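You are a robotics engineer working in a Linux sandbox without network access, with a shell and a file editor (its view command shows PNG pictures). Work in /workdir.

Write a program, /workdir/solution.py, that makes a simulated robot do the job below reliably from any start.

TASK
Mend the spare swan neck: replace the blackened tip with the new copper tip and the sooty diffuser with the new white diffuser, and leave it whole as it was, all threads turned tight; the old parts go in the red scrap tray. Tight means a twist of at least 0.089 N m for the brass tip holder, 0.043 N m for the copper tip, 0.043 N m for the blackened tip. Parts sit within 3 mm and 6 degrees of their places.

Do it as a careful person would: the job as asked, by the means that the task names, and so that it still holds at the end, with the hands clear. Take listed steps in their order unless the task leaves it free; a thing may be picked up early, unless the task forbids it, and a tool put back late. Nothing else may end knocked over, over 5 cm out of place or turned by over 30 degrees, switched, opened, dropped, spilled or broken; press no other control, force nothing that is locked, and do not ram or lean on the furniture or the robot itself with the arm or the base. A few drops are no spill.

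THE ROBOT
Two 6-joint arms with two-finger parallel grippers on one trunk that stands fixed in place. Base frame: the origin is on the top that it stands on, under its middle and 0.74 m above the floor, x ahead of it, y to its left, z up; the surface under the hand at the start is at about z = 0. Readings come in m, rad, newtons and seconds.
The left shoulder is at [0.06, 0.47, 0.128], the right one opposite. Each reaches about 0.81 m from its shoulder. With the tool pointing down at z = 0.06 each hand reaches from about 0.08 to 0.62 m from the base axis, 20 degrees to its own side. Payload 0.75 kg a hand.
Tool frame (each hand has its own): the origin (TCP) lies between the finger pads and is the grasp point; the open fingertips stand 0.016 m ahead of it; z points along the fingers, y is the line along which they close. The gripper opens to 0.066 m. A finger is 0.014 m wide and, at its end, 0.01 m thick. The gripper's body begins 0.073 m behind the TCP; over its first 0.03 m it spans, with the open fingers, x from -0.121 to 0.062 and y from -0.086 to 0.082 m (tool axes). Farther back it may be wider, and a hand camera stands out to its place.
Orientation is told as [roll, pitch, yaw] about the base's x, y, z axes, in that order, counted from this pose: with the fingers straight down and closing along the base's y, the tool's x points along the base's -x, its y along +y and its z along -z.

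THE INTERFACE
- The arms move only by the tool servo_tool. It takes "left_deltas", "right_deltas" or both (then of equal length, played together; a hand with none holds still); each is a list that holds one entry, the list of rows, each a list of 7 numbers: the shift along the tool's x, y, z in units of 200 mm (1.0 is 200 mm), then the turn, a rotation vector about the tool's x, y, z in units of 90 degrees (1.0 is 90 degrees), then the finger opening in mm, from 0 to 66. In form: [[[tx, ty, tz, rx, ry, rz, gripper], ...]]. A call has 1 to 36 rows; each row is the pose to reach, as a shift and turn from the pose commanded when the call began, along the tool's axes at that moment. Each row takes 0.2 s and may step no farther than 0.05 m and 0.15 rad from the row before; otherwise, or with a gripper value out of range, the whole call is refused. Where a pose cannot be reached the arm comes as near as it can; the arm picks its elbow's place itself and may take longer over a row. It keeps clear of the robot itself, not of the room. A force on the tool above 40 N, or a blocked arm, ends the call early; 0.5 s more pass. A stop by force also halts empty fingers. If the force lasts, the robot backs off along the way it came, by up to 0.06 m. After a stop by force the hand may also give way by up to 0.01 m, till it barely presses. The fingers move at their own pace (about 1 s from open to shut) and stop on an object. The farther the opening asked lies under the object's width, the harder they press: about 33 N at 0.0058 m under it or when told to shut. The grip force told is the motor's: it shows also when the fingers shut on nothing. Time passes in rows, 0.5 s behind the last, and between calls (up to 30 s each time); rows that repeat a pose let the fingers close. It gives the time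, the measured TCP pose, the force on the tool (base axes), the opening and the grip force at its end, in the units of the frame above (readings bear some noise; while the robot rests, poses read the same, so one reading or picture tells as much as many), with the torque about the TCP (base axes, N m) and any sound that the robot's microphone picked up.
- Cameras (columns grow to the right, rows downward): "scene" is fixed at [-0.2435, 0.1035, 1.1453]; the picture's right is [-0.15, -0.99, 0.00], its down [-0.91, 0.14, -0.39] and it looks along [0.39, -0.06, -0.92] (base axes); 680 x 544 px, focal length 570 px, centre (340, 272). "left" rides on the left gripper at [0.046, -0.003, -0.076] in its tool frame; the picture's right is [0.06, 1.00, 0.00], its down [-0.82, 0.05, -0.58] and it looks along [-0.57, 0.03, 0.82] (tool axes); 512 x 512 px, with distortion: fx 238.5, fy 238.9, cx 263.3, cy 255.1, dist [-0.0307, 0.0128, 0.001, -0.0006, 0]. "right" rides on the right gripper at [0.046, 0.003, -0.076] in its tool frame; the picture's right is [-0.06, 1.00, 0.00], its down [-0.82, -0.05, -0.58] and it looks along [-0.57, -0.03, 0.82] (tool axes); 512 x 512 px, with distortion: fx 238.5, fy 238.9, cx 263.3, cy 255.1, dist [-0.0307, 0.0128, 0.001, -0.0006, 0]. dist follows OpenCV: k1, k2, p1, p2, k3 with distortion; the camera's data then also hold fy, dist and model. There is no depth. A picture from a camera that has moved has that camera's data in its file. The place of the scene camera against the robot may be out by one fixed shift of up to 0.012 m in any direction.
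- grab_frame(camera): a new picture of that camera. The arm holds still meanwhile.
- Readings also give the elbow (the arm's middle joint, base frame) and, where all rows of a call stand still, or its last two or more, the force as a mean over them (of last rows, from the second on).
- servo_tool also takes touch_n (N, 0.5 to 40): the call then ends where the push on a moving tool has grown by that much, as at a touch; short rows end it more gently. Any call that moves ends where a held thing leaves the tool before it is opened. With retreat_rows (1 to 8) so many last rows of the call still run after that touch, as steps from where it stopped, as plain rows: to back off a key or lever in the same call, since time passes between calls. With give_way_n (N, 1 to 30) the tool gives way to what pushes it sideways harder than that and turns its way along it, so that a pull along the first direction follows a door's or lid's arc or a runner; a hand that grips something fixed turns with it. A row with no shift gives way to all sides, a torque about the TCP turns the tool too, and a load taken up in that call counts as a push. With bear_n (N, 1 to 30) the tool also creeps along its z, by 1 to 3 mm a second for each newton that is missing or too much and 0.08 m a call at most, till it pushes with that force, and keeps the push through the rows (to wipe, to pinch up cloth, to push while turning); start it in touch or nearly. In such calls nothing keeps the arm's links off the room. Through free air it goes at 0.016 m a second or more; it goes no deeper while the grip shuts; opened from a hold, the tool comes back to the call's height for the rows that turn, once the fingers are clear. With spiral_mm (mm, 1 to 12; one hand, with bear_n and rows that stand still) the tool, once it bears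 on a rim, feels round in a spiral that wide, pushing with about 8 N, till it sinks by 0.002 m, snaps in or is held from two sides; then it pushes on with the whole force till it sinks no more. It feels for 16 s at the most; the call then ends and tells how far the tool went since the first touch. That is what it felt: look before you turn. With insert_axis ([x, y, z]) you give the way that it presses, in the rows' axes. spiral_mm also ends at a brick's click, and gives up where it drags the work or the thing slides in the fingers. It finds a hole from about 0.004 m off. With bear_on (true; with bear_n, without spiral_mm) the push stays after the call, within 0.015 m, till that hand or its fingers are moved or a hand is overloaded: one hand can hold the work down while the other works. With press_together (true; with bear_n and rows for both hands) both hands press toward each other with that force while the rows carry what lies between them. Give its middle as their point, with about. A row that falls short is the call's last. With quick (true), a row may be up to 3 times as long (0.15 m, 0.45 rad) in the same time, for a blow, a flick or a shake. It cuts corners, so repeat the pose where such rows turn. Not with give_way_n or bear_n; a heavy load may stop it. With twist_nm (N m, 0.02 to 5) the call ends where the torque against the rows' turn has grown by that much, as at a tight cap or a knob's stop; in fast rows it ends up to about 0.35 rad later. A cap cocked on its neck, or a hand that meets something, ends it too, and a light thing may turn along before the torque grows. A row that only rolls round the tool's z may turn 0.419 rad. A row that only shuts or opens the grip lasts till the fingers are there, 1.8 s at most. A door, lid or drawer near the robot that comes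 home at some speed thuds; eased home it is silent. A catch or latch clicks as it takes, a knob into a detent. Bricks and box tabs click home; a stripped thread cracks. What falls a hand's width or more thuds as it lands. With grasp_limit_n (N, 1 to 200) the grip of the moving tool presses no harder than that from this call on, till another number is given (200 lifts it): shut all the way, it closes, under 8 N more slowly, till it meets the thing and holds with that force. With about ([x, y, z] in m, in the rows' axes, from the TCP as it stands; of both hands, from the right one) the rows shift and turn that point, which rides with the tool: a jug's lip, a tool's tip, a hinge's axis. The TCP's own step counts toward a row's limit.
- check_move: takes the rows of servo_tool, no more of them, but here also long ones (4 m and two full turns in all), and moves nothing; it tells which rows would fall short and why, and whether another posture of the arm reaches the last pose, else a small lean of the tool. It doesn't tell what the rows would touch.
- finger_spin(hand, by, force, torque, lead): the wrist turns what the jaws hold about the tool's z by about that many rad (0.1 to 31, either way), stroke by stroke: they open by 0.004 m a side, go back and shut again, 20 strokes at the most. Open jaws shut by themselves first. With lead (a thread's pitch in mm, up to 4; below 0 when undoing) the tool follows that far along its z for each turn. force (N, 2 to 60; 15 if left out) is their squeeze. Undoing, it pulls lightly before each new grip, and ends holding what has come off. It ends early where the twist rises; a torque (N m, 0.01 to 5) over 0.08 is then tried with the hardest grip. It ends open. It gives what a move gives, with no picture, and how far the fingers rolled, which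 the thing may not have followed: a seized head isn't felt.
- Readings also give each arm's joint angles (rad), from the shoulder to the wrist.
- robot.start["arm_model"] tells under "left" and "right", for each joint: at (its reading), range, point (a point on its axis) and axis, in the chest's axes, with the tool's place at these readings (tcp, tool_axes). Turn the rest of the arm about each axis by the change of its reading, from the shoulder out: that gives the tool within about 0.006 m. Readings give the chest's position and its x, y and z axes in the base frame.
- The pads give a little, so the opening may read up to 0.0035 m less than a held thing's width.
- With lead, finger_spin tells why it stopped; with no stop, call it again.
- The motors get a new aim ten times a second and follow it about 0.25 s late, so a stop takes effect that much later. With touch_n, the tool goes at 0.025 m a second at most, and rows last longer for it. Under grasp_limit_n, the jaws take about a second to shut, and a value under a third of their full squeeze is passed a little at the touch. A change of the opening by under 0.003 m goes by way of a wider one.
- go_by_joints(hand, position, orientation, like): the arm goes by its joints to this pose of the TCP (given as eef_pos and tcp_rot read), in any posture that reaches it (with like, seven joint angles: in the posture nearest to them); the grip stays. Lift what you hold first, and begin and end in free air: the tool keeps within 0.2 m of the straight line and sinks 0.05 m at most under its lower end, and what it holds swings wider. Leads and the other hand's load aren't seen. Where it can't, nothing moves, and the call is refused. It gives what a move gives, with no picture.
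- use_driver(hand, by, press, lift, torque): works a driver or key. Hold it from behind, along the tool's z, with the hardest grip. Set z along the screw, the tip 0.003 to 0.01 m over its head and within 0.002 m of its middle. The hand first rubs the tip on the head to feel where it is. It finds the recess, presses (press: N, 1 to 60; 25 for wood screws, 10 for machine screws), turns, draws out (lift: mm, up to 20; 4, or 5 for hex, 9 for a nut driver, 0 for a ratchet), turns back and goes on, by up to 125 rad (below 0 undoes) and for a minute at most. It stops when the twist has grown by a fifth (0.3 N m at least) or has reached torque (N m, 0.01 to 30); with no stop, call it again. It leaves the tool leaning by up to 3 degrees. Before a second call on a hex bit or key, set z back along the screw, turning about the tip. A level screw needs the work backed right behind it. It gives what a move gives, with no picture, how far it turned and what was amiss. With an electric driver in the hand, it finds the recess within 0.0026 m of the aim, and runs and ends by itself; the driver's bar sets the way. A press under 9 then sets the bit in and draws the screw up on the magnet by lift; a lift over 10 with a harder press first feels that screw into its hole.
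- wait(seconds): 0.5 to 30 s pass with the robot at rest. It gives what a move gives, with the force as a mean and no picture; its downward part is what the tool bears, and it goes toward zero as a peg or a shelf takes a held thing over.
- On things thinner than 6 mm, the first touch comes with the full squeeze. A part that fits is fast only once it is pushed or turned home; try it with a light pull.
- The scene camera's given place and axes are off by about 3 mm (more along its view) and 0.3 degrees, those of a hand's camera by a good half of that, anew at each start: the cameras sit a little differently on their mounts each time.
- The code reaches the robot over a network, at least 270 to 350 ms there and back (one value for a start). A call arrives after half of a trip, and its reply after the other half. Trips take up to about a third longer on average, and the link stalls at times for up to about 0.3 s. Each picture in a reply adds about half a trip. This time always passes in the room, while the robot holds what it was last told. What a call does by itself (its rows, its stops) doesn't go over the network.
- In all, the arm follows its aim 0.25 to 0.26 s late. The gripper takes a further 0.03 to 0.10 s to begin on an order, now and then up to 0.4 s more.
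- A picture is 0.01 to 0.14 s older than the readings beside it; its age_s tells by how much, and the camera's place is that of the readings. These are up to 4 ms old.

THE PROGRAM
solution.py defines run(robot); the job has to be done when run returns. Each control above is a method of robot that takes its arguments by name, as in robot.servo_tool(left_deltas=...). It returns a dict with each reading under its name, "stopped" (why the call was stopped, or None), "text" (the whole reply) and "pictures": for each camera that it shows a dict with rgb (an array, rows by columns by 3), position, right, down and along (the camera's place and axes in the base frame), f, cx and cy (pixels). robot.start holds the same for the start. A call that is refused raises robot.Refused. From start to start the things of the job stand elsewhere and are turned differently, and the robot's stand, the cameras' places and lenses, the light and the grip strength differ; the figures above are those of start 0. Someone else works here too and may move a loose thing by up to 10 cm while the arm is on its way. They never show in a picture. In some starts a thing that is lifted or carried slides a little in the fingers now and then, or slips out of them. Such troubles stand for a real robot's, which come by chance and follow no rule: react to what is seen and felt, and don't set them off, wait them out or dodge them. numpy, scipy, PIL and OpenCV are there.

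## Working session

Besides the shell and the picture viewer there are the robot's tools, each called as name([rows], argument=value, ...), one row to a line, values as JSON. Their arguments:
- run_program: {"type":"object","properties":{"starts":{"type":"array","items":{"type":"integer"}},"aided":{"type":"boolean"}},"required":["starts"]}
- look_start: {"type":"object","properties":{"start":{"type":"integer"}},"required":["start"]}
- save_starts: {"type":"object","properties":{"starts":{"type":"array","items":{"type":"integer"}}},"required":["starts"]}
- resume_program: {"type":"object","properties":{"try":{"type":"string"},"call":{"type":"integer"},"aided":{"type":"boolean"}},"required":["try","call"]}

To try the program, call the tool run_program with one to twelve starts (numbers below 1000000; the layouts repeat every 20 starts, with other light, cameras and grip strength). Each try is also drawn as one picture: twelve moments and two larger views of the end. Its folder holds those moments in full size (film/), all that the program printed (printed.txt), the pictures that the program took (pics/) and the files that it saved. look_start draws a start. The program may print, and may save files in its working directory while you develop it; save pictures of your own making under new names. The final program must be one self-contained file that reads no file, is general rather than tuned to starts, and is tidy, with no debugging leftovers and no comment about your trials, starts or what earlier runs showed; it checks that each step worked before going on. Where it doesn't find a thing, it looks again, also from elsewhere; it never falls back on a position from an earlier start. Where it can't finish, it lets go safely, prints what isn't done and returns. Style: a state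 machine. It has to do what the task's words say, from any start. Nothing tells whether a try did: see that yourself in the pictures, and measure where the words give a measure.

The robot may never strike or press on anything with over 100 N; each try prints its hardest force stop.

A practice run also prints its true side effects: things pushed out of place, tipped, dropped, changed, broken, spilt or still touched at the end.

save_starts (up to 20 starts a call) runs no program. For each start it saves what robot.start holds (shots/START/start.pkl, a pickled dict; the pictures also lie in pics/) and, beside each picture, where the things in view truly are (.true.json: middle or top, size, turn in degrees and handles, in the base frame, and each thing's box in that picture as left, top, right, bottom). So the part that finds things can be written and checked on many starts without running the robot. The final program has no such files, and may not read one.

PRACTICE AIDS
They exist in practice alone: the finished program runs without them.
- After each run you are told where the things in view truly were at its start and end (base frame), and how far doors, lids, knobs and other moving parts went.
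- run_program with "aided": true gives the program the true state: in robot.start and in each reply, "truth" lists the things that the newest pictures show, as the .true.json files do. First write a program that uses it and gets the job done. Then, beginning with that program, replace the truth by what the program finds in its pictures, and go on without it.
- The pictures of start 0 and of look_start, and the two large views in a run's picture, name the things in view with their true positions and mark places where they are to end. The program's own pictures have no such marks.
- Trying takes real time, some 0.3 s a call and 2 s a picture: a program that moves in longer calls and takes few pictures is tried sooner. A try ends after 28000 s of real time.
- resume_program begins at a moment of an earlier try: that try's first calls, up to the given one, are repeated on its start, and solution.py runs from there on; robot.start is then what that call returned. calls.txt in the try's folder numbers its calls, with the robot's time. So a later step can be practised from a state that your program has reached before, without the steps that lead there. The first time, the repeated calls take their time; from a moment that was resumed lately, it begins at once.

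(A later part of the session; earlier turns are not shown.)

View /tmp/sheet_073.png

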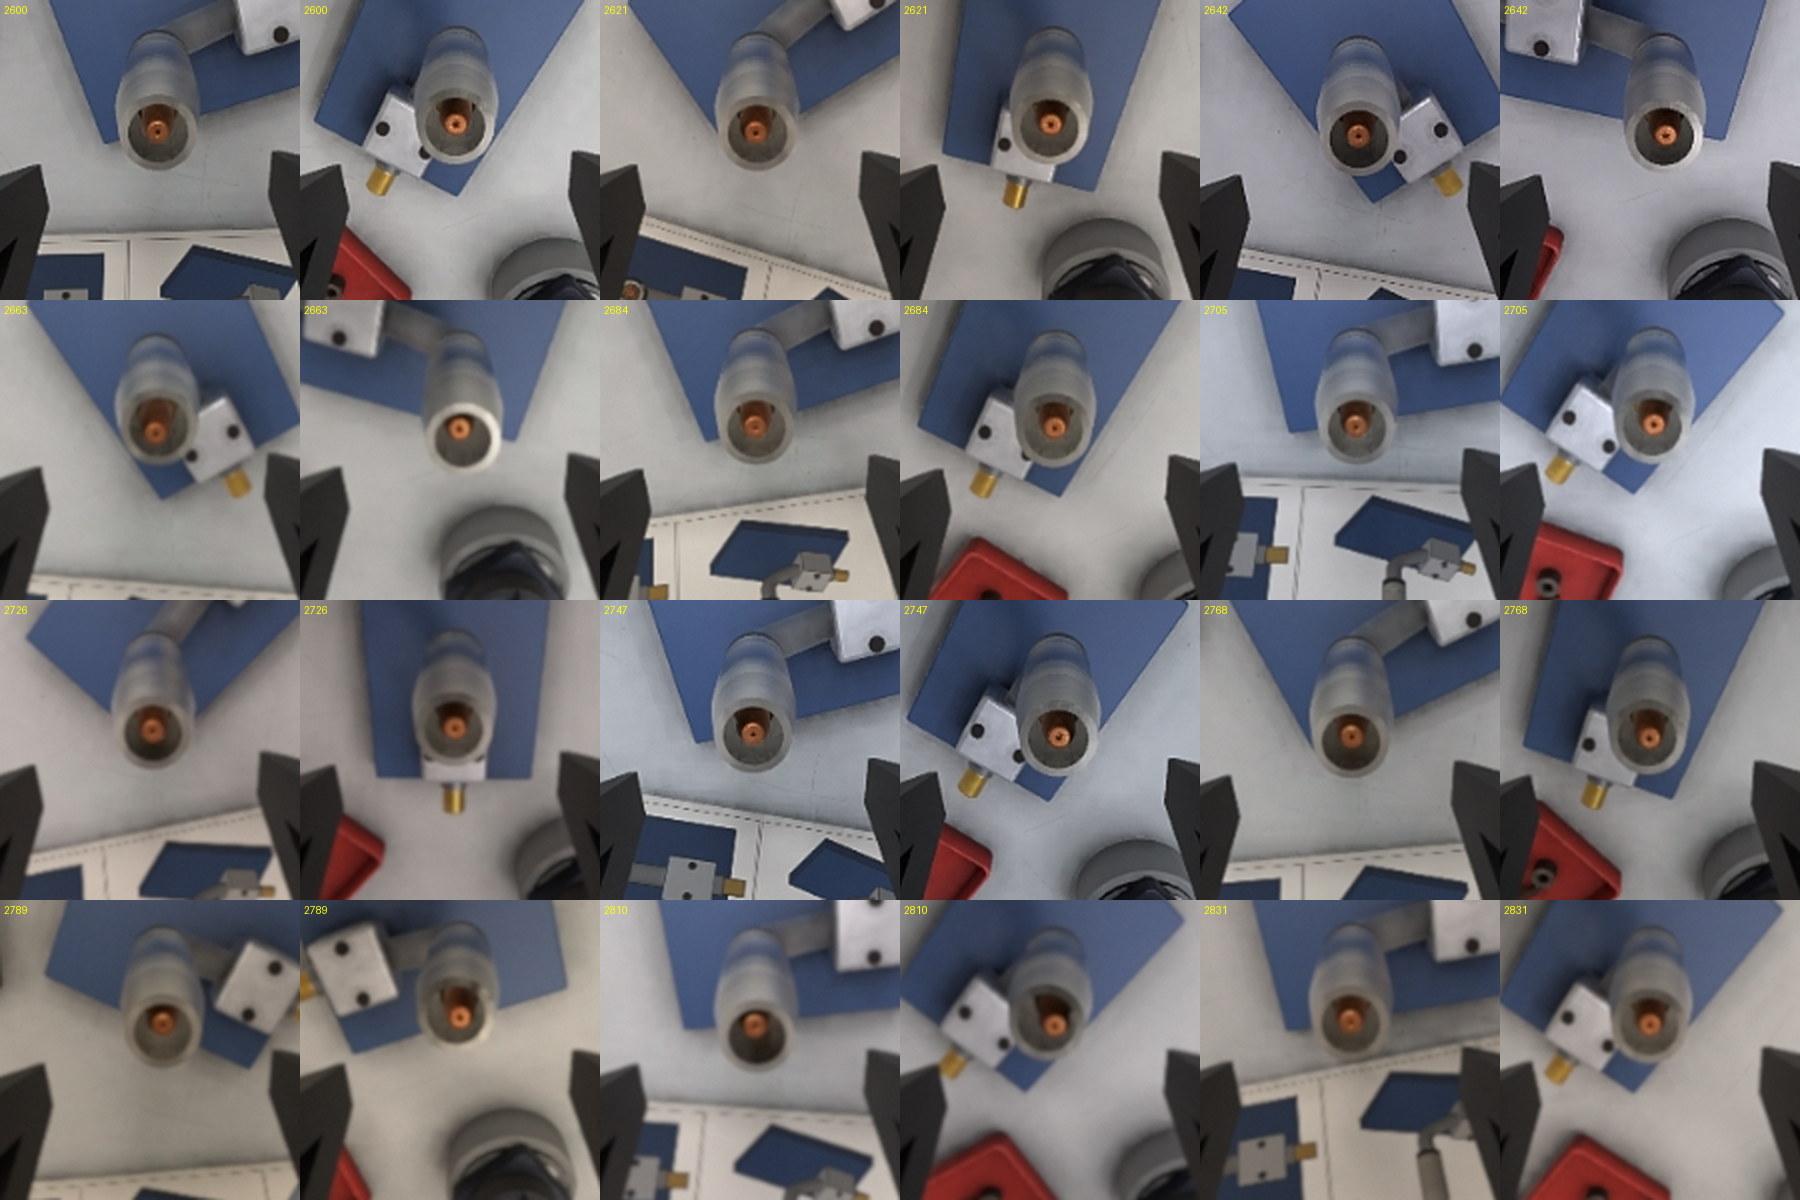

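View /workdir/runs/073_start2663/film.png

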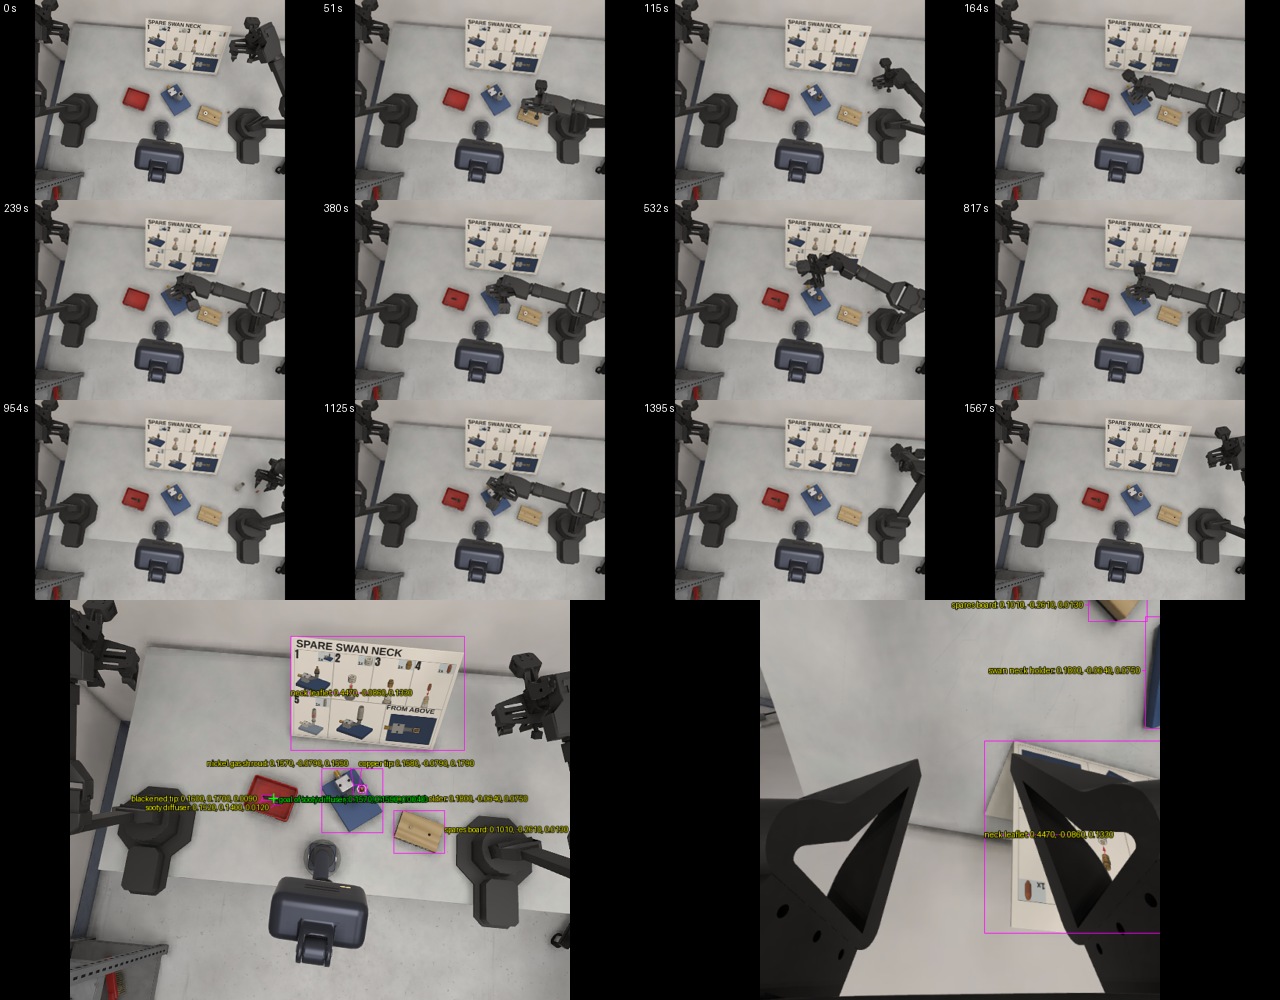

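```bash
cd /workdir; cmp solution.py dev/solution_073.txt && echo same; grep -n -i "open(\|pickle\|truth\|imwrite\|\.save\|debug\|TODO\|trial\|earlier run\|start [0-9]" solution.py; grep -n "^import\|^from" solution.py; python3 -m pyflakes solution.py 2>&1 | head; grep -n "#" solution.py | cut -c1-150 | head -80; sed -n 1,30p solution.py
```

```text
same
7:import itertools
8:import re
10:import cv2
11:import numpy as np
12:from scipy.spatial.transform import Rotation
python3.13: No module named pyflakes
14:# ---------------------------------------------------------------------------------------- geometry
97:# ------------------------------------------------------------------------------------------ shapes
98:# A shape tells the edges that an eye at a given place sees: points, tangents and outward directions.
99:# `tint` is the mix of red, green and blue that rises from the shape to its surroundings, if one does.
276:# ---------------------------------------------------------------------------------------- pictures
310:        self.rgb = rgb / np.maximum(rgb.mean(-1, keepdims=True) / 1.15, 1)  # the table reads 1; highlights are dimmed
542:# --------------------------------------------------------------------------------------------- arm
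559:        self.errors = np.zeros(8)  # six joint offsets, then how shoulder and elbow bend under the arm's weight
630:        self.command = None  # the joints last commanded, unknown after a stop
631:        self.least_width = 0.  # fingers that read less than this have lost their part
773:# ------------------------------------------------------------------------------------------- sight
851:# ------------------------------------------------------------------------------------------- bench
854:WALL, SIDE = .6, -.8  # the most x and the least y that the hand goes to
855:SCREEN = Box([-.5, -1.5, .25], [.31, -.735, 1.])  # it hangs close beside the table
867:        self.level = seat  # the height of its foot while it is on the neck
868:        self.place = None  # the pose of its foot: in the base frame, or in the tool frame while it is held
900:        self.scrap_area = 0.  # how much of the tray's floor the old parts cover
954:# --------------------------------------------------------------------------------------------- job
956:TRANSIT = .215  # fingertips and loads travel at this height, over everything that stands on the table
957:HOME = np.array([.3, -.4, .28])  # the hand is clear of everything here
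959:PATIENCE = 12  # setbacks that one step may have
963:SLANT, SLANT_ROLL = .9, 1.3  # the lean and the roll at which a part that lies on the last of these spots is taken
982:        self.setbacks, self.grips = 0, []  # of the present step
999:    # ---- moves
1132:    # ---- looks
1139:            slide = np.clip(part.shape.top + .01 - inv(part.place)[2, 3], .004, .03)  # as far as the pads still hold it
1280:    # ---- grips
1343:    # ---- states
1473:        if not arm.propped:  # or else the part has slid in the fingers and is down already
"""Mend the spare swan neck: a new diffuser and a new tip go in, the old ones into the scrap tray.

The right arm does all the work. It first calibrates itself on the neck's base plate and the spares
board, finds every part by fitting its outline to the hand camera's pictures, and then runs through
the states of `Job`. Lengths are in metres, angles in radians, poses are 4 x 4 matrices.
"""
import itertools
import re

import cv2
import numpy as np
from scipy.spatial.transform import Rotation

# ---------------------------------------------------------------------------------------- geometry

inv = np.linalg.inv
norm = np.linalg.norm
FULL_TURN = 2 * np.pi
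UP = np.array([0., 0., 1.])
FINGERS_DOWN = np.diag([-1., 1., -1.])


def pose(position=(0, 0, 0), rotation=None):
    matrix = np.eye(4)
    matrix[:3, 3] = position
    if rotation is not None:
        matrix[:3, :3] = rotation
    return matrix
```

```bash
cd /workdir; for s in 2663 2726 2831; do echo == $s; ls runs/073_start$s; grep -n -i "thud\|sound\|crack" runs/073_start$s/calls.txt | head -8 | cut -c1-220; done; grep -l -i "crack" runs/073_start*/calls.txt; head -5 runs/073_start2663/calls.txt | cut -c1-200
```

```text
== 2663
calls.txt
film
film.png
pics
printed.txt
solution.py
== 2726
calls.txt
film
film.png
pics
printed.txt
solution.py
== 2831
calls.txt
film
film.png
pics
printed.txt
solution.py
1 1.9 s servo_tool
2 3.1 s go_by_joints
3 7.0 s servo_tool
4 7.4 s grab_frame
5 9.8 s servo_tool
```

View /workdir/runs/073_start2831/film.png

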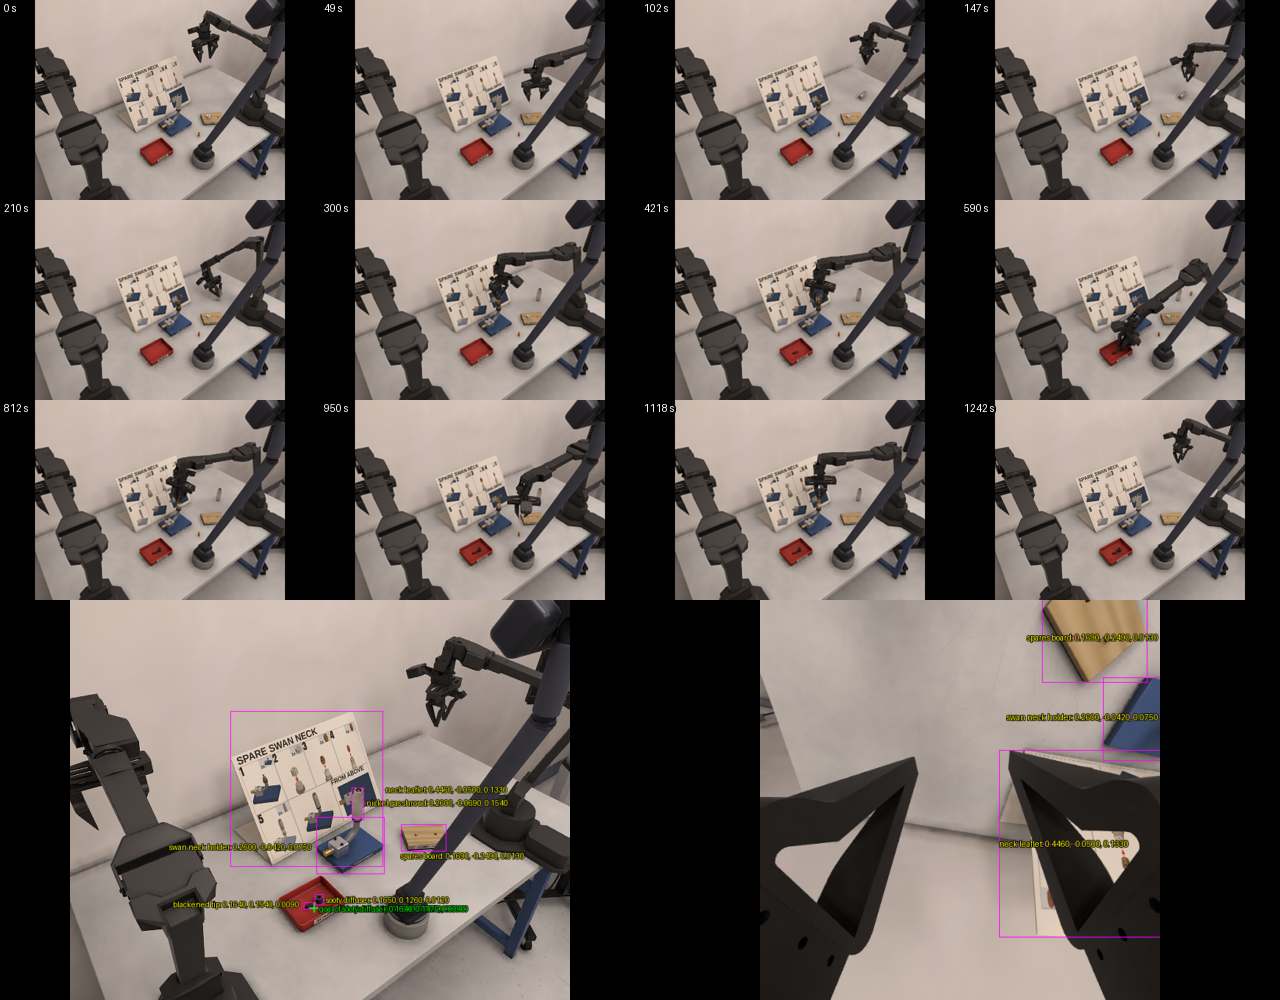

